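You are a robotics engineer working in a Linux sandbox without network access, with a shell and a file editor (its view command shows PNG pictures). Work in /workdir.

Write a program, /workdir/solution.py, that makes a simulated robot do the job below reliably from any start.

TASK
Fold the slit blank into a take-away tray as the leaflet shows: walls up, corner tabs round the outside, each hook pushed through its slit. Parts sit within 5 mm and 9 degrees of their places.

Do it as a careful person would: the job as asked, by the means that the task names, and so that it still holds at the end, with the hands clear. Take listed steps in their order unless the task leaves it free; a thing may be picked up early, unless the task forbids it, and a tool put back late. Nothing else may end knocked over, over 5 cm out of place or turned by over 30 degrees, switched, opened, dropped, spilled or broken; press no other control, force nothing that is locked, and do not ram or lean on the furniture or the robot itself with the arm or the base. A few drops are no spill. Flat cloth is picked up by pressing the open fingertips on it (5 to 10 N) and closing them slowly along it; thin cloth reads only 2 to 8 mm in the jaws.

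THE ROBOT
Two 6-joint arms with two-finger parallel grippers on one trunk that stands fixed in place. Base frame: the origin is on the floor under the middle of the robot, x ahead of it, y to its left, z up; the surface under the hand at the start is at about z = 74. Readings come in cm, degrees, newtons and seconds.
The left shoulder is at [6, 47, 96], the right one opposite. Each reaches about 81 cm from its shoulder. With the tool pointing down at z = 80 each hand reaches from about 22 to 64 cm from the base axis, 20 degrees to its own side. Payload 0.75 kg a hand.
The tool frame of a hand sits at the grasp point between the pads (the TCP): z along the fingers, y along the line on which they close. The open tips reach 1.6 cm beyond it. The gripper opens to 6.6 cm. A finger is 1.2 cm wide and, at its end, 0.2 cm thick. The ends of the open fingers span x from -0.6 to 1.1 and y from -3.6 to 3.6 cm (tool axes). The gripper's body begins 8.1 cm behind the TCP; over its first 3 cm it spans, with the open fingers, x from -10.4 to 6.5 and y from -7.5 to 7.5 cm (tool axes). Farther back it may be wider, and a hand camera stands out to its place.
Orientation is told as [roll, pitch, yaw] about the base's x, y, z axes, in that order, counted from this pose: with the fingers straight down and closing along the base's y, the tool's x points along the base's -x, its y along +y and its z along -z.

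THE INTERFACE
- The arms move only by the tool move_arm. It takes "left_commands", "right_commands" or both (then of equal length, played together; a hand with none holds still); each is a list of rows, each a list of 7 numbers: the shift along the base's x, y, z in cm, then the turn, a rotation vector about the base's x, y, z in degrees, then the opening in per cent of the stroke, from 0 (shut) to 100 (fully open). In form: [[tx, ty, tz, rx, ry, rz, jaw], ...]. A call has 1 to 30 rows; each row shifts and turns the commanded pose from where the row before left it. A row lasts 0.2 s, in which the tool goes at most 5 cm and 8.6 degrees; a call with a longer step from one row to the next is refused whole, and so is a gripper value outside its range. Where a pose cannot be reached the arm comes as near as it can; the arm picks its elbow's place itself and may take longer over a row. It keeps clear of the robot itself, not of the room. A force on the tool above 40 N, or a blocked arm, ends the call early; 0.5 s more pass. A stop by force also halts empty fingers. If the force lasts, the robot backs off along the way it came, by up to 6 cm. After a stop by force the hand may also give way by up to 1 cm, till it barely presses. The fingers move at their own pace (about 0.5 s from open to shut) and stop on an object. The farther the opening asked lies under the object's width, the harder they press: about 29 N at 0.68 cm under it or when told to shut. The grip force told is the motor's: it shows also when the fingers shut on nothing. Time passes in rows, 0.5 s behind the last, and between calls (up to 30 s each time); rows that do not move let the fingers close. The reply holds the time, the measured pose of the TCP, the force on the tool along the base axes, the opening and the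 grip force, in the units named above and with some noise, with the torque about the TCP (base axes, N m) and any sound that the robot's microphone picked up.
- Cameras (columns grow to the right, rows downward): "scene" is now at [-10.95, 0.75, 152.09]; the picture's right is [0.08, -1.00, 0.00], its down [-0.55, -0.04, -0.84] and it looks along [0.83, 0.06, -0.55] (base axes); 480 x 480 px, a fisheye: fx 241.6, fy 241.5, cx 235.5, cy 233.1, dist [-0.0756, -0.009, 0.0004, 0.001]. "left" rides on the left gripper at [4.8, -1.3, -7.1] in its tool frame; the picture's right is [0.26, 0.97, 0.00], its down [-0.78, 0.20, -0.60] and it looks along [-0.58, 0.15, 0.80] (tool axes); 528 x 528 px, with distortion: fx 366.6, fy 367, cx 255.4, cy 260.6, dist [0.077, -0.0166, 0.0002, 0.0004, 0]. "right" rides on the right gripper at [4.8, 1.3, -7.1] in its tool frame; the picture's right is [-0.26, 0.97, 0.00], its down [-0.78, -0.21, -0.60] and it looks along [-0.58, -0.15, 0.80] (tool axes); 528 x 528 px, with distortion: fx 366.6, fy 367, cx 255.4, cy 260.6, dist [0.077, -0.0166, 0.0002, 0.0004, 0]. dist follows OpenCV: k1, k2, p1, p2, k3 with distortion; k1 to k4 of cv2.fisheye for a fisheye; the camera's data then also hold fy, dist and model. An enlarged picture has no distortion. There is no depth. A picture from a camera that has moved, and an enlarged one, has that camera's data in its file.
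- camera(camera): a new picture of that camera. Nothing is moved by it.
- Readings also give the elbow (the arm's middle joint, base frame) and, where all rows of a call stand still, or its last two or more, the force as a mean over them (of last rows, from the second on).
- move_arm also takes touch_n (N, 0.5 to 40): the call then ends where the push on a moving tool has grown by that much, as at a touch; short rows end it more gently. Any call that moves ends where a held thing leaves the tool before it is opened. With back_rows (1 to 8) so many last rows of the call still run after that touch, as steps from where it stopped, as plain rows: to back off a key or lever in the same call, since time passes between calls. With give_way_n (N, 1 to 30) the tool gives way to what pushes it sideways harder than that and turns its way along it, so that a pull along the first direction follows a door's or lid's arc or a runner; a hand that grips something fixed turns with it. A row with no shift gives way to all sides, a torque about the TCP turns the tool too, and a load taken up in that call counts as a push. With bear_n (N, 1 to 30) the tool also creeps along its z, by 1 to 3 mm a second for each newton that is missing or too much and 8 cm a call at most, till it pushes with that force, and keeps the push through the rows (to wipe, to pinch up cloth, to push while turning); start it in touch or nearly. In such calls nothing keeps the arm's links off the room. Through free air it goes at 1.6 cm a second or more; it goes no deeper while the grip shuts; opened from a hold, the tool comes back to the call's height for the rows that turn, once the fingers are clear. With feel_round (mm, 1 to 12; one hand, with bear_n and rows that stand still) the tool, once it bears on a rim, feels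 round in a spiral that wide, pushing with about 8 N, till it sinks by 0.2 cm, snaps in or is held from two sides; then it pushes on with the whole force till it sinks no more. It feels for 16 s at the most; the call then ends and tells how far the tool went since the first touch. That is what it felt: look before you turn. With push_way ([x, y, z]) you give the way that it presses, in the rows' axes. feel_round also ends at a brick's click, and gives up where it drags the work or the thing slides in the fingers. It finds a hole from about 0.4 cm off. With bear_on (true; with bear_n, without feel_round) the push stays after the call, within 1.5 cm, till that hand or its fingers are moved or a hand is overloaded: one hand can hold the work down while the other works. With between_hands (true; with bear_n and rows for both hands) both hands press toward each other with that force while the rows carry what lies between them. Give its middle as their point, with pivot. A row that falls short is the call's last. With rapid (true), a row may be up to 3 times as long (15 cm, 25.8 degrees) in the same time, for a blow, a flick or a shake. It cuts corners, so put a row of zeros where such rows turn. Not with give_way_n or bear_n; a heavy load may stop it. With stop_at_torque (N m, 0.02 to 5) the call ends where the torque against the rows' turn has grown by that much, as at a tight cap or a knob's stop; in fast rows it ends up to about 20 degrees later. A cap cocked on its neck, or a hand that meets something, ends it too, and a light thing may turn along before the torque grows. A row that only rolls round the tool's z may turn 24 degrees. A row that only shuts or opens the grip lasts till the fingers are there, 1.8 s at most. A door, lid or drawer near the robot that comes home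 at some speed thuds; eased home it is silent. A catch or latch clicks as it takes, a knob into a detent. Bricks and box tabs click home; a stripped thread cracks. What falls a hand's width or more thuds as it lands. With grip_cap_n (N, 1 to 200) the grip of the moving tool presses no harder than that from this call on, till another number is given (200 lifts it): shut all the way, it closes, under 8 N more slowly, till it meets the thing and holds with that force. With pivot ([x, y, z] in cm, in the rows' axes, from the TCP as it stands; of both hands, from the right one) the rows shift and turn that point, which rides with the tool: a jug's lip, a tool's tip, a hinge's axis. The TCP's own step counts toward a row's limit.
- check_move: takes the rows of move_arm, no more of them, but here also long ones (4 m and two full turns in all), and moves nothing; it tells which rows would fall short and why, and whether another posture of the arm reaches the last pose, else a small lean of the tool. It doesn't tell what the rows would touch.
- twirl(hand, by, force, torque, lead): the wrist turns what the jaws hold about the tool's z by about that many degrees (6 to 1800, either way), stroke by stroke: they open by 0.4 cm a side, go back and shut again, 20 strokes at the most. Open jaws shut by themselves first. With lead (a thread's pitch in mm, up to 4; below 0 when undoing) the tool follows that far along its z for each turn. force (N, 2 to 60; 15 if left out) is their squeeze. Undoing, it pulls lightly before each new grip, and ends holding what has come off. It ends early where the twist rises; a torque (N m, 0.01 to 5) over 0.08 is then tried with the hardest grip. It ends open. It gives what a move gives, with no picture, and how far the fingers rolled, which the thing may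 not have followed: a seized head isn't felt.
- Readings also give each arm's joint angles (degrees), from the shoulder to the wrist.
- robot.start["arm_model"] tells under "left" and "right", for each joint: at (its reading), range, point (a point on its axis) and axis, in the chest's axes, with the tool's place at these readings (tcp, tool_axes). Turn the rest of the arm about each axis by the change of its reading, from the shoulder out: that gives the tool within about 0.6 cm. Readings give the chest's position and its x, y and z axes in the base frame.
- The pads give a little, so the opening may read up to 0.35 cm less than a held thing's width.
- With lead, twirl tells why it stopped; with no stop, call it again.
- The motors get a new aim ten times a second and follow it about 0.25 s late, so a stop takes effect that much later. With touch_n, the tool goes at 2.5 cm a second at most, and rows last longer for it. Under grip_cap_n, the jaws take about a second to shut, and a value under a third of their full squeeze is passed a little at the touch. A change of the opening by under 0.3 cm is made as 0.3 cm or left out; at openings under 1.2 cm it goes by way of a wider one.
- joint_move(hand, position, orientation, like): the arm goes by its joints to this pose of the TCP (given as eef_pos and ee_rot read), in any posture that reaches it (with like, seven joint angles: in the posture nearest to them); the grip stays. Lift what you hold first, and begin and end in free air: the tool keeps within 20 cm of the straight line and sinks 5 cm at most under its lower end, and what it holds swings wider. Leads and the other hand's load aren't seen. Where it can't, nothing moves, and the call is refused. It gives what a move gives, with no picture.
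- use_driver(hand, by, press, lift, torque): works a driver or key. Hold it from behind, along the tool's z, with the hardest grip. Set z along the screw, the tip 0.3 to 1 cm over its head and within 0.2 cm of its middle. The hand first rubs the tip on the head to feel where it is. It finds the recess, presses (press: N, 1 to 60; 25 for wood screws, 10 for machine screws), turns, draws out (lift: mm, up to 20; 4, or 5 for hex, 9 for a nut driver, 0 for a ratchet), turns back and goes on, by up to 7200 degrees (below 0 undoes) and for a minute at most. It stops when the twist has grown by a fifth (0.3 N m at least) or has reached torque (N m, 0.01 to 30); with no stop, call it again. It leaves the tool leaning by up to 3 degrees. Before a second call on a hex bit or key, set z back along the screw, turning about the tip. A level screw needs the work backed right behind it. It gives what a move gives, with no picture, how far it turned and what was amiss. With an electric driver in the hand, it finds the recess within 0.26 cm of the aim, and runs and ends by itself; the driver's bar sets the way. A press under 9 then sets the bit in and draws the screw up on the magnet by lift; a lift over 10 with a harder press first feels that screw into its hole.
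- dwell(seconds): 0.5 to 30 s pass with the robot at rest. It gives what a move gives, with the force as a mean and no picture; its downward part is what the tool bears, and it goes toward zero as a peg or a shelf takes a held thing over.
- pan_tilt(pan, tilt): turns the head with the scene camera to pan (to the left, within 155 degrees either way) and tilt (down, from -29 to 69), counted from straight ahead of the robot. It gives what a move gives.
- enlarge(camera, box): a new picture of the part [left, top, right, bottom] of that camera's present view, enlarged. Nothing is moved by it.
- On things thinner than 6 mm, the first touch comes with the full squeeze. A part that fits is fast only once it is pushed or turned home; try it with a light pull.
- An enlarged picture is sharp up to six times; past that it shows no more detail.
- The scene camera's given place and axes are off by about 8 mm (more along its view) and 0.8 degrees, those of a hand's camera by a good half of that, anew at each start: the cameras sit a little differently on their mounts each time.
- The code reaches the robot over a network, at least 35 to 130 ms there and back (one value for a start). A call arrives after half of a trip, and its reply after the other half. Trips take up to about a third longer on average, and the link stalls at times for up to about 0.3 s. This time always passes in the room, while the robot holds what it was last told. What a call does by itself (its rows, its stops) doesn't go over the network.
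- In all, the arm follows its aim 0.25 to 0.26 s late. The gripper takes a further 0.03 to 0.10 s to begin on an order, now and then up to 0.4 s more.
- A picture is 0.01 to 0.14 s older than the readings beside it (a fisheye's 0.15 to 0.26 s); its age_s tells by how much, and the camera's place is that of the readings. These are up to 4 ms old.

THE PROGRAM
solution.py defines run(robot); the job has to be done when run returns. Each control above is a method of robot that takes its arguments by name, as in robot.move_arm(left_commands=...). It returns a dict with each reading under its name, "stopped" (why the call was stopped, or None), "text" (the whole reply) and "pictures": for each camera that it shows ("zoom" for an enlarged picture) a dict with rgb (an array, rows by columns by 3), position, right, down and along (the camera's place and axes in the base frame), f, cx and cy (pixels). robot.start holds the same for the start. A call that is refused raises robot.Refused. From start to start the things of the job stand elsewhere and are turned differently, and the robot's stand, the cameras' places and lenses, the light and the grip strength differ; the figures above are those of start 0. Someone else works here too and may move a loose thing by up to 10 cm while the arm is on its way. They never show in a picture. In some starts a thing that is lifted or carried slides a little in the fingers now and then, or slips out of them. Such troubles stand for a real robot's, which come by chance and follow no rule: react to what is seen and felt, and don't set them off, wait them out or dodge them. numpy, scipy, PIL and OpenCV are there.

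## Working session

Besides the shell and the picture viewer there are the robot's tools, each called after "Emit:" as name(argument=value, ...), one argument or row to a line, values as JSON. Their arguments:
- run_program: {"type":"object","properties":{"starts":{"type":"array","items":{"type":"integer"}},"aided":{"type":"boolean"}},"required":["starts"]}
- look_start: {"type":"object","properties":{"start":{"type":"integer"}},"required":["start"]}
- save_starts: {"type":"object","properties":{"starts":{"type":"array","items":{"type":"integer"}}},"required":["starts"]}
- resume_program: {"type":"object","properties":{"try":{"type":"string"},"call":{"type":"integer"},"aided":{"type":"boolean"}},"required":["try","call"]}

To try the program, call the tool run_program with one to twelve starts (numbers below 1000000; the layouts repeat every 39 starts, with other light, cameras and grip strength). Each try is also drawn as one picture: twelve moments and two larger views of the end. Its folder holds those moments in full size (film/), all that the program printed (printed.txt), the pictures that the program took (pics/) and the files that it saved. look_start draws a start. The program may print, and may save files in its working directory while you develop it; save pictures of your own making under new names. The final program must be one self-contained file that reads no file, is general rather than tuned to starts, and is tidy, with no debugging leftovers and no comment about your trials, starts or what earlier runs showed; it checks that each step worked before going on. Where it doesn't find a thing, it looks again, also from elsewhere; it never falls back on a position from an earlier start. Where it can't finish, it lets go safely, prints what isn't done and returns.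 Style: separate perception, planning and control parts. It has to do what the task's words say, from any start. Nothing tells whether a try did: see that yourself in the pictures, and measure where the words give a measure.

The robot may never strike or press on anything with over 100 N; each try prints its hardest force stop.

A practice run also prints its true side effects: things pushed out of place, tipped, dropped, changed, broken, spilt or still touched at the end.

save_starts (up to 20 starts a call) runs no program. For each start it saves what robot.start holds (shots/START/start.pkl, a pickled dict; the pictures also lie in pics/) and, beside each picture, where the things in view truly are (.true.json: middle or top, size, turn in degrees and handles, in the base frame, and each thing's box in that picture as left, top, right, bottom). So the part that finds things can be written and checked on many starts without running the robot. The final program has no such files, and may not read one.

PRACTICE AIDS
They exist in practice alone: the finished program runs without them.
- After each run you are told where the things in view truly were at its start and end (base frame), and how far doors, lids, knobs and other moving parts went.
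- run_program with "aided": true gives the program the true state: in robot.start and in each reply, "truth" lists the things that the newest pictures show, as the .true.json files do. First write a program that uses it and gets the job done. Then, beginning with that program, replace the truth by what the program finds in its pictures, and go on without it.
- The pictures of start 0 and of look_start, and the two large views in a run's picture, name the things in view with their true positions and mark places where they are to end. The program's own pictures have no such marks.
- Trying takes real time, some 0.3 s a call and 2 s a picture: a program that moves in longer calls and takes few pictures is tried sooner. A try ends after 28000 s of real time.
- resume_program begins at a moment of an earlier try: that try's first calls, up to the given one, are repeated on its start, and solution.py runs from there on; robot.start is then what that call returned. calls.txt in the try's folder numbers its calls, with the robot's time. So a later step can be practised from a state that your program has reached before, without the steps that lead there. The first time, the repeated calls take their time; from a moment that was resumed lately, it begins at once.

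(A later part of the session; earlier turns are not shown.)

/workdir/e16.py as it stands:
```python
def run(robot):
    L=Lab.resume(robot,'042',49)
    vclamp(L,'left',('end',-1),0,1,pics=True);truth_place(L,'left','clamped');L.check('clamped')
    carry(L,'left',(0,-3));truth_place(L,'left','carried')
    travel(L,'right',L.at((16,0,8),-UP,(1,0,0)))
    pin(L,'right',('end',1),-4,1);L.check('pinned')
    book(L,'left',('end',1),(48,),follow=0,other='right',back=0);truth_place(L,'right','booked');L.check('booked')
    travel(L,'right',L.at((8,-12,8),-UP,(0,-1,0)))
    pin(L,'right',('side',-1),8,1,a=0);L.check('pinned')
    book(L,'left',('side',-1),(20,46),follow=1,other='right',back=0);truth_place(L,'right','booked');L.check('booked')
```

```bash
cd /workdir && ls && cat build.sh p.sh v.sh && wc -l src/*.py exp_common.py e16.py && cat src/a_geom.py src/b_blank.py
```

```text
build.sh
dev.py
e1.py
e10.py
e11.py
e12.py
e13.py
e14.py
e15.py
e16.py
e2.py
e3.py
e4.py
e5.py
e6.py
e7.py
e8.py
e9.py
exp_common.py
exp_data.py
f1.py
f2.py
fit18.pkl
geo.py
lib.py
lib0.py
m0.png
mont.py
p.sh
pics
runs
shape.py
shots
solution.py
src
start0
t1.py
t2.py
t3.py
t4.py
t5.py
t6.py
t7.py
t8.py
t9.py
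top.py
v.sh
#!/bin/bash
# usage: build.sh experiment.py
cat src/[a-z]_*.py > lib.py
cat lib.py "$@" > solution.py
#!/bin/bash
d=$(ls -d runs/${1:-}* | tail -1); echo $d; sed -e 's/corr.*tip/tip/' $d/printed.txt | cut -c1-${2:-150}
#!/bin/bash
# usage: v.sh rundir cols size [first last]
d=$(ls -d runs/$1* | tail -1); f=$(ls $d/v*.png | sed -n "${4:-1},${5:-999}p"); python3 mont.py m0.png $2 $3 $f
  148 src/a_geom.py
   69 src/b_blank.py
  107 src/c_cam.py
  231 src/d_fit.py
  200 src/e_ctrl.py
  510 exp_common.py
   10 e16.py
 1275 total
import numpy as np
import cv2
from scipy.ndimage import map_coordinates
from scipy.spatial.transform import Rotation

HANDS = ("left", "right")
UP = np.array([0.0, 0.0, 1.0])


# ---------------------------------------------------------------- geometry

def vec(*values):
    return np.array(values, float)


def unit(v):
    return np.asarray(v, float) / np.linalg.norm(v)


def turn(axis, degrees):
    return cv2.Rodrigues(unit(axis) * np.radians(degrees))[0]


def from_rotvec(degrees):
    return cv2.Rodrigues(np.radians(np.asarray(degrees, float)))[0]


def to_rotvec(R):
    return Rotation.from_matrix(R).as_rotvec(degrees=True)


def pose(R=None, p=(0, 0, 0)):
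    T = np.eye(4)
    if R is not None:
        T[:3, :3] = R
    T[:3, 3] = p
    return T


def inverse(T):
    return pose(T[:3, :3].T, -T[:3, :3].T @ T[:3, 3])


def apply(T, points):
    return np.asarray(points, float) @ T[:3, :3].T + T[:3, 3]


def about(point, axis, degrees):
    """The turn about a line, as a pose."""
    R = turn(axis, degrees)
    return pose(R, point - R @ point)


def difference(A, B):
    """Shift (cm) and turn (degrees) that take pose B to pose A."""
    return np.r_[A[:3, 3] - B[:3, 3], to_rotvec(A[:3, :3] @ B[:3, :3].T)]


def nudged(T, step):
    return pose(from_rotvec(step[3:]) @ T[:3, :3], T[:3, 3] + step[:3])


def between(A, B, share):
    return nudged(A, difference(B, A) * share)


def wrap(degrees, period=360.0):
    return (degrees + period / 2) % period - period / 2


# ---------------------------------------------------------------- the robot's build

TOOL_DOWN = np.diag([-1.0, 1.0, -1.0])
STROKE = 6.6
TIP = vec(0.42, 0.0, 1.55)          # middle of the shut fingertips, tool frame
TIP_HALF_WIDTH, TIP_THICKNESS = 0.5, 0.16


def read_pose(reply, hand):
    R = Rotation.from_euler("xyz", reply[hand + "_ee_rot"], degrees=True).as_matrix()
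    return pose(R @ TOOL_DOWN, reply[hand + "_eef_pos"])


class Kinematics:
    """One arm: waist, shoulder, elbow and a three-joint wrist."""
    UPPER, OFFSET, FOREARM, HAND = 30.0, 6.0, 30.0, 20.0
    FLANGE = np.array([[0.0, 0, 1], [0, 1, 0], [-1, 0, 0]])

    def __init__(self, start, hand):
        model = start["arm_model"][hand]
        self.shoulder = vec(*model["point"][1]) + vec(0, 0, round(start["chest position"][2], 1))
        self.sense = np.sign(model["axis"][0][2])
        self.limits = np.delete(np.array(model["range"]), 2, axis=0)

    def chain(self, q):
        """Tool pose, and a point and the axis of each joint."""
        x, y = vec(1, 0, 0), vec(0, 1, 0)
        waist = turn(UP, self.sense * q[0])
        upper = waist @ turn(y, q[1])
        elbow = self.shoulder + upper @ vec(self.OFFSET, 0, self.UPPER)
        fore = upper @ turn(y, q[2] - 90)
        wrist = elbow + fore[:, 0] * self.FOREARM
        rolled = fore @ turn(x, self.sense * q[3])
        hand = rolled @ turn(y, q[4])
        R = hand @ turn(x, self.sense * q[5]) @ self.FLANGE
        points = np.array([self.shoulder, self.shoulder, elbow, wrist, wrist, wrist])
        axes = np.array([self.sense * UP, waist[:, 1], waist[:, 1], self.sense * fore[:, 0],
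                         rolled[:, 1], self.sense * hand[:, 0]])
        return pose(R, wrist + R[:, 2] * self.HAND), points, axes

    def forward(self, q):
        return self.chain(q)[0]

    def jacobian(self, q):
        """Shift (cm) and turn (degrees) of the tool for a degree of each joint."""
        T, points, axes = self.chain(q)
        return np.vstack([np.radians(np.cross(axes, T[:3, 3] - points)).T, axes.T])

    def solve(self, T, near=None):
        """Joint angles with the elbow up, or None beyond the arm's length."""
        w = T[:3, 3] - T[:3, 2] * self.HAND - self.shoulder
        upper, reach = np.hypot(self.UPPER, self.OFFSET), np.linalg.norm(w)
        if reach >= upper + self.FOREARM:
            return None
        lean = np.degrees(np.arctan2(self.OFFSET, self.UPPER))
        bend = np.degrees(np.arccos((reach**2 - upper**2 - self.FOREARM**2) / (2 * upper * self.FOREARM)))
        rise = np.degrees(np.arccos((reach**2 + upper**2 - self.FOREARM**2) / (2 * upper * reach)))
        heading = np.degrees(np.arctan2(w[1], w[0]))
        q1 = np.degrees(np.arctan2(np.hypot(w[0], w[1]), w[2])) - rise - lean
        q2 = bend + lean
        W = (turn(UP, heading) @ turn((0, 1, 0), q1 + q2 - 90)).T @ T[:3, :3] @ self.FLANGE.T
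        pitch = np.degrees(np.arccos(np.clip(W[0, 0], -1, 1)))
        roll = np.degrees(np.arctan2(W[1, 0], -W[2, 0]))
        spin = np.degrees(np.arctan2(W[0, 1], W[0, 2]))
        s = self.sense
        options = [vec(s * heading, q1, q2, s * roll, pitch, s * spin),
                   vec(s * heading, q1, q2, s * wrap(roll + 180), -pitch, s * wrap(spin + 180))]
        if near is None:
            return options[0]
        for q in options:
            q[[3, 5]] = near[[3, 5]] + wrap(q[[3, 5]] - near[[3, 5]])
        return min(options, key=lambda q: np.abs(q - near).sum())

    def margin(self, q):
        """Degrees left to the nearest joint limit or to the stretched arm."""
        if q is None:
            return -90.0
        return min((q - self.limits[:, 0]).min(), (self.limits[:, 1] - q).min(), q[2] - 22.0)


# ---------------------------------------------------------------- the blank
# Its own frame: x along the long side, y along the short side, z up from the table.

CARD = 0.16
END_CREASE, SIDE_CREASE, TAB_CREASE, HOOK_CREASE = 15.05, 10.9, 15.31, 18.51
WALL, HOOK_LENGTH, HOOK_MIDDLE = 3.79, 1.1, 12.9
SLIT = (16.05, 18.09, 7.33, 8.02)
CORNERS = ((1, 1), (1, -1), (-1, 1), (-1, -1))


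class Panel:
    """A flat piece of the blank, hinged to its parent; rings keep the card on their left."""

    def __init__(self, parent, crease, outward, rings, cut):
        self.parent, self.outward = parent, vec(*outward, 0)
        self.crease = vec(*crease, CARD / 2)
        self.axis = np.cross(self.outward, UP)
        self.rings = [np.array(ring, float) for ring in rings]
        self.cut = [(np.array(a, float), np.array(b, float)) for line in cut for a, b in zip(line, line[1:])]


def build_panels():
    def mirrored(line, sx, sy):
        line = [(sx * x, sy * y) for x, y in line]
        return line if sx * sy > 0 else line[::-1]

    e, s, t, h = END_CREASE, SIDE_CREASE, TAB_CREASE, HOOK_CREASE
    end_top, side_top = e + WALL, s + WALL
    end = [(e, -10.8), (end_top - 0.38, -10.8), (end_top, -10.42),
           (end_top, 10.42), (end_top - 0.38, 10.8), (e, 10.8)]
    x0, x1, y0, y1 = SLIT
    slit = [(x0, y0), (x0, y1), (x1, y1), (x1, y0), (x0, y0)]
    slits = [slit, mirrored(slit, 1, -1)]
    notch = [(1.27 * np.cos(a), side_top - 1.27 * np.sin(a)) for a in np.linspace(0, np.pi, 7)]
    rim = [(t, side_top)] + notch + [(-t, side_top)]
    tab_low = [(t, 11.18), (17.77, 11.42), (h, 12.06)]
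    tab_high = [(h, 13.7), (17.77, 14.46), (t, 14.58)]
    hook = [(h, 12.06), (h + HOOK_LENGTH, 12.49), (h + HOOK_LENGTH, 13.3), (h, 13.7)]

    panels = {"base": Panel(None, (0, 0), (1, 0), [[(e, -s), (e, s), (-e, s), (-e, -s)]], [])}
    for k in (1, -1):
        lines = [mirrored(line, k, 1) for line in [end] + slits]
        panels["end", k] = Panel("base", (k * e, 0), (k, 0), lines, lines)
    for k in (1, -1):
        panels["side", k] = Panel("base", (0, k * s), (0, k), [mirrored([(e, s)] + rim + [(-e, s)], 1, k)],
                                  [mirrored(rim, 1, k)])
    for sx, sy in CORNERS:
        panels["tab", sx, sy] = Panel(("side", sy), (sx * t, sy * HOOK_MIDDLE), (sx, 0),
                                      [mirrored(tab_low + tab_high, sx, sy)],
                                      [mirrored(tab_low, sx, sy), mirrored(tab_high, sx, sy)])
    for sx, sy in CORNERS:
        line = mirrored(hook, sx, sy)
        panels["hook", sx, sy] = Panel(("tab", sx, sy), (sx * h, sy * HOOK_MIDDLE), (sx, 0), [line], [line])
    return panels


PANELS = build_panels()
FLAPS = [name for name in PANELS if name != "base"]


def fold(angles):
    """Where each panel has got to from the flat, for these crease angles (in the order of FLAPS)."""
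    frames = {"base": np.eye(4)}
    for name, angle in zip(FLAPS, angles):
        panel = PANELS[name]
        frames[name] = frames[panel.parent] @ about(panel.crease, panel.axis, angle)
    return frames
```

```bash
cd /workdir && cat src/c_cam.py src/d_fit.py
```

```text
# ---------------------------------------------------------------- perception: pictures

class Picture:
    def __init__(self, data):
        self.rgb = np.asarray(data["rgb"])
        self.size = self.rgb.shape[0]
        u, _, v = np.linalg.svd(np.column_stack([data["right"], data["down"], data["along"]]))
        self.pose = pose(u @ v, data["position"])
        self.focal = vec(data["f"], data.get("fy", data["f"]))
        self.centre = vec(data["cx"], data["cy"])
        self.model, self.dist = data.get("model"), data.get("dist")
        smooth = cv2.GaussianBlur(self.rgb.astype(np.float32), (0, 0), 0.7)
        self.grey = smooth.mean(axis=2)
        self.brown = (smooth[..., 0] - smooth[..., 2]) / (smooth.sum(axis=2) + 40)

    def pixels(self, X):
        """Pixels of points given in the camera's frame; points outside its cone land far off."""
        depth = np.maximum(X[:, 2], 1e-3)
        x = X[:, :2] / depth[:, None]
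        r = np.linalg.norm(x, axis=1) + 1e-9
        d = self.dist
        if self.model == "fisheye":
            a = np.arctan(r)
            x = x * (a * (1 + d[0] * a**2 + d[1] * a**4 + d[2] * a**6 + d[3] * a**8) / r)[:, None]
        elif self.model is not None:
            a, b, r2 = x[:, 0], x[:, 1], np.minimum(r, 1.5)**2
            k = 1 + d[0] * r2 + d[1] * r2**2 + d[4] * r2**3
            x = np.c_[a * k + 2 * d[2] * a * b + d[3] * (r2 + 2 * a * a),
                      b * k + d[2] * (r2 + 2 * b * b) + 2 * d[3] * a * b]
        return np.clip(x * self.focal + self.centre, -1e4, 1e4)

    def inside(self, uv, border=4):
        return ((uv > border) & (uv < self.size - 1 - border)).all(axis=-1)


def sample(image, uv):
    return map_coordinates(image, [uv[..., 1], uv[..., 0]], order=1, mode="nearest")


def best_step(score, offsets):
    """Sub-pixel place and height of each row's highest value."""
    k = np.clip(score.argmax(axis=1), 1, score.shape[1] - 2)
    rows = np.arange(len(k))
    a, b, c = score[rows, k - 1], score[rows, k], score[rows, k + 1]
    shift = np.clip(0.5 * (a - c) / np.minimum(a - 2 * b + c, -1e-9), -1, 1)
    return offsets[k] + shift * (offsets[1] - offsets[0]), b


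def steps_along(image, uv, normal, reach):
    """How much the image falls along each normal, at every half pixel within reach."""
    offsets = np.arange(-np.ceil(reach) - 1, np.ceil(reach) + 1.01, 0.5)
    profile = sample(image, uv[:, None] + offsets[None, :, None] * normal[:, None])
    return profile[:, :-4] - profile[:, 4:], offsets[2:-2]


def finger_outline(opening):
    """Points and tangents of both fingertips' outline as the hand's camera sees it (tool frame)."""
    points, tangents = [], []
    for side in (1, -1):
        y = opening / 2 - 0.025
        outer = vec(TIP[0] + TIP_HALF_WIDTH, side * (y + TIP_THICKNESS), TIP[2])
        near = vec(TIP[0] + TIP_HALF_WIDTH, side * y, TIP[2])
        far = vec(TIP[0] - TIP_HALF_WIDTH, side * y, TIP[2])
        for a, b, shares in ((outer + 2.5 * vec(0.2, side * 0.433, -1), outer, np.linspace(0.04, 0.96, 16)),
                             (near, far, np.linspace(0.12, 0.88, 10)),
                             (far, far + 3 * vec(-0.35, side * 0.094, -1), np.linspace(0.04, 0.96, 16))):
            points.append(a + shares[:, None] * (b - a))
            tangents.append(np.tile(unit(b - a) * side, (len(shares), 1)))
    return np.vstack(points), np.vstack(tangents)


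def find_camera_mount(picture, mount, opening):
    """The hand camera's true place on the tool, from the outline of its open fingers; None if unseen."""
    points, tangents = finger_outline(opening)

    def seen(step, at=points):
        return picture.pixels(apply(inverse(nudged(mount, step)), at))

    def normals(step):
        along = seen(step, points + 0.01 * tangents) - seen(step)
        return np.c_[-along[:, 1], along[:, 0]] / np.linalg.norm(along, axis=1)[:, None]

    dark = np.minimum(cv2.GaussianBlur(picture.grey, (0, 0), 2), 90)
    normal = normals(np.zeros(6))

    def contrast(step):
        uv = seen(step)
        return (sample(dark, uv + 4 * normal) - sample(dark, uv - 4 * normal)).mean()

    R = mount[:3, :3]
    across = np.arange(-1.6, 1.61, 0.12)
    step = max((np.r_[R @ vec(x, y, z), 0, 0, 0] for z in np.arange(-1.5, 1.51, 0.5) for x in across for y in across),
               key=contrast)
    prior = np.diag(1 / vec(0.5, 0.5, 0.5, 0.3, 0.3, 0.3)**2) * 0.25
    for reach in (12, 8, 5, 3, 3):
        uv, normal = seen(step), normals(step)
        offset, height = best_step(*steps_along(-picture.grey, uv, normal, reach))
        J = np.column_stack([((seen(step + 0.01 * e) - uv) * normal).sum(axis=1) / 0.01 for e in np.eye(6)])
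        change = np.zeros(6)
        for _ in range(5):
            weight = (height > 10) / (1 + ((offset - J @ change) / (reach / 5))**2)
            change = np.linalg.solve((J.T * weight) @ J + prior, (J.T * weight) @ offset - prior @ step)
        step = step + change
    matched = ((height > 10) & (np.abs(offset) < 1)).reshape(2, -1).mean(axis=1)
    return nudged(mount, step) if matched.min() > 0.7 else None


# ---------------------------------------------------------------- perception: the blank's edges

class Outline:
    """Points on the blank's cut edges, and which of them a camera can see."""

    def __init__(self):
        points, normals, owner, weight = [], [], [], []
        for index, panel in enumerate(PANELS.values()):
            for a, b in panel.cut:
                length = np.linalg.norm(b - a)
                count = int(max(3, length / (0.16 if length < 3.5 else 0.4)))
                margin = min(0.25, 0.13 / length)
                for share in np.linspace(margin, 1 - margin, count):
                    points.append([*(a + share * (b - a)), CARD / 2])
                    normals.append([(b - a)[1] / length, -(b - a)[0] / length, 0])
                    owner.append(index)
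        self.points, self.normals, self.owner = np.array(points), np.array(normals), np.array(owner)

    def placed(self, frames, points, owner):
        T = np.array(list(frames.values()))[owner]
        return np.einsum("nij,nj->ni", T[:, :3, :3], points) + T[:, :3, 3]

    def turned(self, frames, vectors, owner):
        return np.einsum("nij,nj->ni", np.array(list(frames.values()))[owner, :3, :3], vectors)

    @staticmethod
    def first_hit(frames, eye, targets, skip):
        """For rays from the eye through the targets: the nearest panel hit, and at what share of the way."""
        nearest, which = np.full(len(targets), np.inf), np.full(len(targets), -1)
        for index, (name, panel) in enumerate(PANELS.items()):
            back = inverse(frames[name])
            start = apply(back, eye)
            ray = apply(back, targets) - start
            share = (CARD / 2 - start[2]) / np.where(np.abs(ray[:, 2]) < 1e-9, 1e-9, ray[:, 2])
            spot = start[:2] + share[:, None] * ray[:, :2]
            crossings = np.zeros(len(targets), int)
            for ring in panel.rings:
                a, b = ring[:, None], np.roll(ring, -1, axis=0)[:, None]
                spans = (a[..., 1] > spot[:, 1]) != (b[..., 1] > spot[:, 1])
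                rise = np.where(spans, b[..., 1] - a[..., 1], 1)
                crossings += (spans & (spot[:, 0] < a[..., 0] + (spot[:, 1] - a[..., 1]) / rise
                                       * (b[..., 0] - a[..., 0]))).sum(axis=0)
            hit = (crossings % 2 == 1) & (share > 0) & (share < nearest) & (skip != index)
            nearest[hit], which[hit] = share[hit], index
        return nearest, which


OUTLINE = Outline()


class Belief:
    """What is known of the blank (pose, crease angles) and of the errors in the robot's readings.

    One Gaussian over all of it; each picture narrows it by fitting the blank's cut edges.
    """
    PLACE, ANGLES = np.arange(0, 6), np.arange(6, 18)
    ERRORS = {"left": np.arange(18, 24), "right": np.arange(24, 30), "scene": np.arange(30, 36)}
    JOINT_DOUBT = vec(0.6, 0.8, 0.8, 1.5, 1.5, 2.5)

    def __init__(self, kinematics):
        self.kinematics = kinematics
        self.mounts = {}
        self.x = np.zeros(36)
        self.P = np.diag(np.r_[3, 3, 0.3, 0.02, 0.02, 6, np.full(12, 0.3), self.JOINT_DOUBT, self.JOINT_DOUBT,
                               0.6, 0.6, 0.8, 0.6, 0.6, 0.6]**2)

    def blank(self, x=None):
        x = self.x if x is None else x
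        return pose(from_rotvec((x[3], x[4], 0)) @ turn(UP, x[5]), x[:3])

    def index(self, flap):
        return self.ANGLES[FLAPS.index(flap)]

    def angle(self, flap):
        return self.x[self.index(flap)]

    def frames(self, x=None):
        x = self.x if x is None else x
        T = self.blank(x)
        return {name: T @ frame for name, frame in fold(x[self.ANGLES]).items()}

    def tool(self, hand, joints, x=None):
        x = self.x if x is None else x
        return self.kinematics[hand].forward(joints + x[self.ERRORS[hand]])

    def camera(self, source, picture, joints, x=None):
        x = self.x if x is None else x
        if source == "scene":
            return nudged(picture.pose, x[self.ERRORS["scene"]])
        return self.tool(source, joints, x) @ self.mounts[source]

    def loosen(self, indices, doubt):
        self.P[indices, indices] += np.square(doubt)

    def forget(self, indices, values, doubt):
        self.x[indices] = values
        self.P[indices, :] = 0
        self.P[:, indices] = 0
        self.P[indices, indices] = np.square(doubt)


class EdgeFit:
    """Fits a belief to one picture."""

    def __init__(self, belief, picture, source, joints=None):
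        self.belief, self.picture, self.source, self.joints = belief, picture, source, joints
        self.free = np.r_[belief.PLACE, belief.ANGLES, belief.ERRORS[source]]
        self.dark = cv2.dilate((cv2.GaussianBlur(picture.rgb.max(axis=2), (0, 0), 1.5) < 52).astype(np.uint8),
                               np.ones((5, 5), np.uint8)).astype(np.float32)

    def project(self, x, points, owner):
        camera = self.belief.camera(self.source, self.picture, self.joints, x)
        return self.picture.pixels(apply(inverse(camera), OUTLINE.placed(self.belief.frames(x), points, owner)))

    def edges(self, x, border=4):
        """The edge points in view: place on their panels, pixels, pixel normals, and whether card lies behind."""
        frames = self.belief.frames(x)
        camera = self.belief.camera(self.source, self.picture, self.joints, x)
        eye = camera[:3, 3]
        world = OUTLINE.placed(frames, OUTLINE.points, OUTLINE.owner)
        keep = np.flatnonzero(self.picture.inside(self.picture.pixels(apply(inverse(camera), world)), border))
        world, points, flat, owner = world[keep], OUTLINE.points[keep], OUTLINE.normals[keep], OUTLINE.owner[keep]
        outward = OUTLINE.turned(frames, flat, owner)
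        face = OUTLINE.turned(frames, np.tile(UP, (len(keep), 1)), owner)
        tangent = np.cross(face, outward)
        ray = world - eye
        ray /= np.linalg.norm(ray, axis=1)[:, None]
        across = np.cross(tangent, ray)
        length = np.linalg.norm(across, axis=1)
        across *= (np.sign((across * outward).sum(axis=1)) / (length + 1e-9))[:, None]
        rim = np.sign((across * face).sum(axis=1))
        cut_seen = (outward * ray).sum(axis=1) < 0
        points = points + np.outer(rim * np.where(cut_seen, 0.25, 0.5) * CARD, UP)
        world = OUTLINE.placed(frames, points, owner)
        covered = np.zeros(len(keep), bool)
        behind = np.zeros(len(keep), int)
        for offset in (-0.08, 0.1, 0.2):
            share, _ = OUTLINE.first_hit(frames, eye, world + offset * across, owner)
            covered |= share < 0.998
            behind += np.isfinite(share) & (offset > 0)
        uv = self.picture.pixels(apply(inverse(camera), world))
        along = self.picture.pixels(apply(inverse(camera), world + 0.01 * tangent)) - uv
        out = self.picture.pixels(apply(inverse(camera), world + 0.01 * across)) - uv
        normal = np.c_[-along[:, 1], along[:, 0]] / (np.linalg.norm(along, axis=1)[:, None] + 1e-9)
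        normal *= np.sign((normal * out).sum(axis=1))[:, None]
        good = ~covered & (length > 0.3) & (behind != 1)
        return points[good], owner[good], uv[good], normal[good], behind[good] == 2

    def jacobian(self, x, points, owner, uv):
        J = np.zeros((len(uv), 2, len(x)))
        for k in self.free:
            moved = x.copy()
            moved[k] += 0.01
            J[:, :, k] = (self.project(moved, points, owner) - uv) / 0.01
        return J

    def rough(self, x, rng):
        """A search through the belief's range for the state whose outline has card inside and table outside."""
        P = self.belief.P
        points, owner, uv, normal, on_card = self.edges(x, border=-30)
        points, owner, uv, normal = points[~on_card], owner[~on_card], uv[~on_card], normal[~on_card]
        if len(uv) < 10:
            return x, 4.0
        J = self.jacobian(x, points, owner, uv)
        root = np.linalg.cholesky(P + 1e-10 * np.eye(len(x)))
        _, size, ways = np.linalg.svd((J @ root).reshape(-1, len(x)), full_matrices=False)
        size = size / np.sqrt(len(uv))
        ways = ways[:max(1, int((size > 1.0).sum()))]
        moves = (J @ root @ ways.T).astype(np.float32)
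        mean, spread = np.zeros(len(ways)), np.eye(len(ways)) * 1.4
        width = size[0]
        last = self.picture.size - 1
        for _ in range(8):
            blur = float(np.clip(width / 3, 1.5, 8))
            smooth = cv2.GaussianBlur(self.picture.brown, (0, 0), blur)
            lit = cv2.GaussianBlur(self.dark, (0, 0), blur / 2) < 0.2
            gx, gy = (np.pad(-blur * np.gradient(smooth, axis=a)[1:-1, 1:-1], 1) * lit for a in (1, 0))
            tries = mean + rng.standard_normal((700, len(ways))) @ spread.T
            at = np.clip(np.rint(uv[:, :, None] + moves @ tries.T.astype(np.float32)), 0, last).astype(int)
            step = gx[at[:, 1], at[:, 0]] * normal[:, :1] + gy[at[:, 1], at[:, 0]] * normal[:, 1:]
            score = np.clip(step / 0.08, -1, 1).sum(axis=0) - 0.5 * (tries**2).sum(axis=1)
            best = tries[np.argsort(-score)[:35]]
            mean = best.mean(axis=0)
            spread = np.linalg.cholesky(1.5 * np.atleast_2d(np.cov(best.T)) + 1e-8 * np.eye(len(ways)))
            width = np.sqrt(np.square(moves @ spread).sum() / len(uv))
            if width < 2.5:
                break
        return x + root @ ways.T @ mean, width

    def match(self, uv, normal, on_card, reach):
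        """Offset along each normal to the nearest fitting edge, and whether there is one."""
        colour, offsets = steps_along(self.picture.brown, uv, normal, reach)
        shade, _ = steps_along(np.log(self.picture.grey + 10), uv, normal, reach)
        score = np.where(on_card[:, None], np.abs(shade) / 0.07, colour / 0.035)
        near = np.exp(-0.5 * (offsets / reach)**2)
        offset, _ = best_step(np.minimum(score, 3 + 0.3 * score) * near, offsets)
        height = score[np.arange(len(uv)), np.abs(offsets - offset[:, None]).argmin(axis=1)]
        spot = uv + offset[:, None] * normal
        lit = (sample(self.dark, spot) < 0.5) & self.picture.inside(spot)
        return offset, (height > 1) & lit, sample(self.dark, uv) < 0.5

    def run(self, seed=0):
        belief = self.belief
        x, width = self.rough(belief.x.copy(), np.random.default_rng(seed))
        information = np.linalg.inv(belief.P)
        H = information
        for reach in (np.clip(3 * width, 8, 20), 8, 6, 4, 3, 3):
            points, owner, uv, normal, on_card = self.edges(x)
            if len(uv) < 10:
                self.share, self.count = 0.0, 0
                return self
            offset, found, lit = self.match(uv, normal, on_card, reach)
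            J = np.einsum("nik,ni->nk", self.jacobian(x, points, owner, uv), normal)
            trust = found * np.where(on_card, 0.4, 1.0) / 2.0**2
            change = np.zeros(len(x))
            for _ in range(6):
                weight = trust / (1 + ((offset - J @ change) / (reach / 4))**2)
                H = (J.T * weight) @ J + information
                change = np.linalg.solve(H, (J.T * weight) @ offset - information @ (x - belief.x))
            x = x + change
        self.x, self.P = x, np.linalg.inv(H)
        self.owner, self.on_card, self.lit, self.uv = owner, on_card, lit, uv
        self.hit = found & (np.abs(offset - J @ change) < 1.5)
        self.count = int(self.hit.sum())
        self.share = (self.hit & ~on_card).sum() / max(1, (lit & ~on_card).sum())
        return self

    def accept(self):
        self.belief.x, self.belief.P = self.x, (self.P + self.P.T) / 2
```

```bash
cd /workdir && cat src/e_ctrl.py
```

```text
# ---------------------------------------------------------------- control

class Trouble(Exception):
    """A step could not be done."""


class Arm:
    """One arm's readings and command, with the sag and the play that lie between the two."""
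    SAG = vec(0, 1.19, 1.2, 4, 4, 4)                    # degrees per metre of lever
    PLAY = vec(0.16, 0.25, 0.39, 0.16, 0.16, 0.12)      # degrees, without load
    PLAY_BY_LOAD = vec(0, 0.65, 0, 0, 0, 0)             # degrees per metre of lever
    STIFFNESS = vec(1.1, 4.2, 4.2, 3.0, 3.0, 3.0)       # N m per degree
    STILL = vec(0.04, 0.06, 0.06, 0.05, 0.05, 0.1)      # degrees: a smaller step is left out

    def __init__(self, start, hand):
        self.hand, self.kinematics = hand, Kinematics(start, hand)
        self.joints = np.delete(start[hand + "_joint angles"], 2)
        self.read(start)
        self.goal = self.joints.copy()
        self.aim = self.joints + self.SAG * self.levers(self.joints) + vec(0, 0.27, 0, 0, 0, 0)
        self.heading, self.load = np.zeros(6), np.zeros(6)
        self.jaw = 100.0

    def read(self, reply):
        self.pose = read_pose(reply, self.hand)
        told = np.delete(reply[self.hand + "_joint angles"], 2)
        solved = self.kinematics.solve(self.pose, told)
        self.joints = told if solved is None or np.abs(solved - told).max() > 1.5 else solved
        self.opening = reply[self.hand + "_opening"]
        self.force = np.array(reply[self.hand + "_wrist_force"])

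    def levers(self, joints):
        """The levers (m) at which the weights of the upper arm, the forearm and the hand hang on each joint."""
        T, points, axes = self.kinematics.chain(joints)
        rise = [np.cross(axes, p - points)[:, 2] / 100 for p in (points[2], points[3], T[:3, 3])]
        return rise[0] * (np.arange(6) < 2) + rise[1] * (np.arange(6) < 3) + 0.5 * rise[2]

    def load_for(self, force, point):
        """By how much the aims must lie beyond the joints for this point of the tool to push with this force."""
        T, points, axes = self.kinematics.chain(self.joints)
        return np.cross(axes, apply(T, point) - points) @ force / 100 / self.STIFFNESS

    def aims_for(self, path, load, free):
        """Joint aims that lead the joints through these angles in spite of their sag and play."""
        aims, at = [], self.joints if free else self.goal
        loaded = (np.abs(load) > 0.5 * self.PLAY) & (np.arange(6) != 1)
        growing = np.abs(load) > np.abs(self.load) + 0.2 * self.PLAY
        self.heading = np.where(loaded & growing, np.sign(load), self.heading)
        for k, joints in enumerate(path):
            against = loaded & ((joints - at) * load < 0) & (self.heading * load > 0)
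            moving = np.abs(joints - at) > np.where(against, 0.6 * self.PLAY, self.STILL)
            self.heading = np.where(moving, np.sign(joints - at), self.heading)
            at = np.where(moving, joints, at)
            levers = self.levers(at)
            aims.append(at + self.SAG * levers + self.heading * (self.PLAY + self.PLAY_BY_LOAD * np.abs(levers))
                        + self.load + (load - self.load) * (k + 1) / len(path))
        self.load, self.goal = load, at
        return aims

    def aim_at(self, joints, load, heading):
        levers = self.levers(joints)
        self.goal, self.load, self.heading = joints, load, heading
        return joints + self.SAG * levers + heading * (self.PLAY + self.PLAY_BY_LOAD * np.abs(levers)) + load

    def learn(self, before, gain=0.5):
        """After a move that nothing held up: where a joint came to rest tells where its aim truly lies."""
        moved = np.abs(self.joints - before) > 2 * self.STILL
        short = (self.goal - self.joints) * self.heading > 0
        self.aim = self.aim + gain * np.clip(self.joints - self.goal, -1, 1) * (moved | short)


class Rig:
    """Moves the hands to true poses, as far as the belief knows the readings' errors."""

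    def __init__(self, robot):
        self.robot = robot
        self.arms = {hand: Arm(robot.start, hand) for hand in HANDS}
        self.belief = Belief({hand: arm.kinematics for hand, arm in self.arms.items()})
        self.reply = robot.start
        self.sounds = []

    def tool(self, hand):
        return self.belief.tool(hand, self.arms[hand].joints)

    def joints_for(self, hand, T, near=None):
        arm = self.arms[hand]
        joints = arm.kinematics.solve(T, arm.joints if near is None else near)
        if joints is None:
            raise Trouble("the %s hand cannot reach" % hand)
        return joints - self.belief.x[self.belief.ERRORS[hand]]

    def take(self, reply):
        self.reply = reply
        for arm in self.arms.values():
            arm.read(reply)
        return reply

    def rows(self, hand, aims, jaws):
        arm = self.arms[hand]
        poses = [arm.kinematics.forward(q) for q in [arm.aim] + aims]
        return [[*map(float, difference(b, a)), float(jaw)] for a, b, jaw in zip(poses, poses[1:], jaws)]

    def split(self, aims, jaws):
        """The same aims with others put in where a step is too long for one row."""
        steps = np.array([[max(np.linalg.norm(row[:3]) / 4.0, np.linalg.norm(row[3:6]) / 7.5)
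                           for row in self.rows(hand, aims[hand], jaws[hand])] for hand in aims])
        counts = np.maximum(1, np.ceil(steps.max(axis=0))).astype(int)
        finer = {hand: [a + (b - a) * (k + 1) / n for a, b, n in zip([self.arms[hand].aim] + path, path, counts)
                        for k in range(n)] for hand, path in aims.items()}
        return finer, {hand: list(np.repeat(jaws[hand], counts)) for hand in aims}

    def send(self, aims, jaws, **options):
        """Plays joint aims (lists of equal length by hand); tells whether they ran to their end."""
        aims, jaws = self.split(aims, jaws)
        count = len(next(iter(aims.values())))
        for first in range(0, count, 30):
            part = slice(first, first + 30)
            commands = {hand + "_commands": self.rows(hand, aims[hand][part], jaws[hand][part]) for hand in aims}
            reply = self.take(self.robot.move_arm(**commands, **options))
            cut = bool(reply["stopped"]) or "out of reach" in reply["text"]
            for hand in aims:
                arm = self.arms[hand]
                arm.aim, arm.jaw = aims[hand][part][-1], jaws[hand][part][-1]
                if cut:
                    arm.aim, arm.goal, arm.load = arm.joints.copy(), arm.joints.copy(), np.zeros(6)
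            if cut:
                print("CUT", reply["stopped"], [l for l in reply["text"].split("\n") if "reach" in l])
                return False
        return True

    def follow(self, hand, poses, opening=None, speed=2.5, spin=6.0, free=True, force=(0, 0, 0), point=TIP, **options):
        """Leads the tool through these poses, at most so many cm and degrees a row."""
        arm = self.arms[hand]
        at, path = self.tool(hand) if free else self.belief.tool(hand, arm.goal), []
        for T in poses:
            d = difference(T, at)
            count = int(max(1, np.ceil(np.linalg.norm(d[:3]) / speed), np.ceil(np.linalg.norm(d[3:]) / spin)))
            for k in range(1, count + 1):
                path.append(self.joints_for(hand, between(at, T, k / count), path[-1] if path else None))
            at = T
        jaw = arm.jaw if opening is None else np.clip(100 * opening / STROKE, 0, 100)
        before = arm.joints
        done = self.send({hand: arm.aims_for(path, arm.load_for(force, point), free)}, {hand: [jaw] * len(path)}, **options)
        if done and free:
            arm.learn(before)
        return done

    def settle(self, hand, T, within=0.08, tries=5, **options):
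        for _ in range(tries):
            self.follow(hand, [T], **options)
            miss = apply(self.tool(hand), TIP) - apply(T, TIP)
            if np.linalg.norm(miss) < within:
                break
        return miss

    def lean(self, hand, force, point=TIP, driving=(1,), travel=0.0, rows=3, **options):
        """Pushes with this force from where the tool is; the driving joints first go on by travel (cm)."""
        arm = self.arms[hand]
        load = arm.load_for(force, point)
        heading = np.sign(load) * np.isin(np.arange(6), driving)
        rate = np.radians(np.abs(load) * arm.STIFFNESS * 100 / np.linalg.norm(force))
        joints = arm.joints + heading * travel / max(1e-6, np.abs(heading) @ rate)
        start, aim = arm.aim, arm.aim_at(joints, load, heading)
        return self.send({hand: [start + (aim - start) * (k + 1) / rows for k in range(rows)]},
                         {hand: [arm.jaw] * rows}, **options)

    def creep(self, hand, point, spots, forces):
        """Leads a point of the tool through these spots by waist and wrist alone, which have little play."""
        arm = self.arms[hand]
        joints, heading, aims = arm.joints.copy(), arm.heading * vec(1, 0, 0, 1, 1, 1), []
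        light = [0, 3, 4, 5]
        for spot, force in zip(spots, forces):
            before = joints.copy()
            for _ in range(2):
                T, points, axes = arm.kinematics.chain(joints + self.belief.x[self.belief.ERRORS[hand]])
                J = np.radians(np.cross(axes, apply(T, point) - points))[light]
                joints[light] += np.linalg.lstsq(np.vstack([J.T, 0.002 * axes[light].T]),
                                                 np.r_[spot - apply(T, point), 0, 0, 0], rcond=None)[0]
            load = arm.load_for(force, point)
            heading = np.where(np.abs(joints - before) > 0.02, np.sign(joints - before), heading)
            heading[0] = np.sign(load[0]) if abs(load[0]) > arm.PLAY[0] else heading[0]
            aims.append(arm.aim_at(joints.copy(), load, heading))
        return self.send({hand: aims}, {hand: [arm.jaw] * len(aims)})

    def shift(self, hand, step, count=1, **options):
        """Shifts the command itself, without regard to play: for pressing and letting up."""
        arm = self.arms[hand]
        T = arm.kinematics.forward(arm.aim)
        aims = [arm.kinematics.solve(nudged(T, np.r_[np.asarray(step) * k / count, 0, 0, 0]), arm.aim)
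                for k in range(1, count + 1)]
        return self.send({hand: aims}, {hand: [arm.jaw] * count}, **options)

    def grip(self, hand, opening, **options):
        arm = self.arms[hand]
        return self.send({hand: [arm.aim]}, {hand: [float(np.clip(100 * opening / STROKE, 0, 100))]}, **options)

    def rest(self, seconds=0.5):
        self.take(self.robot.dwell(seconds=seconds))
```

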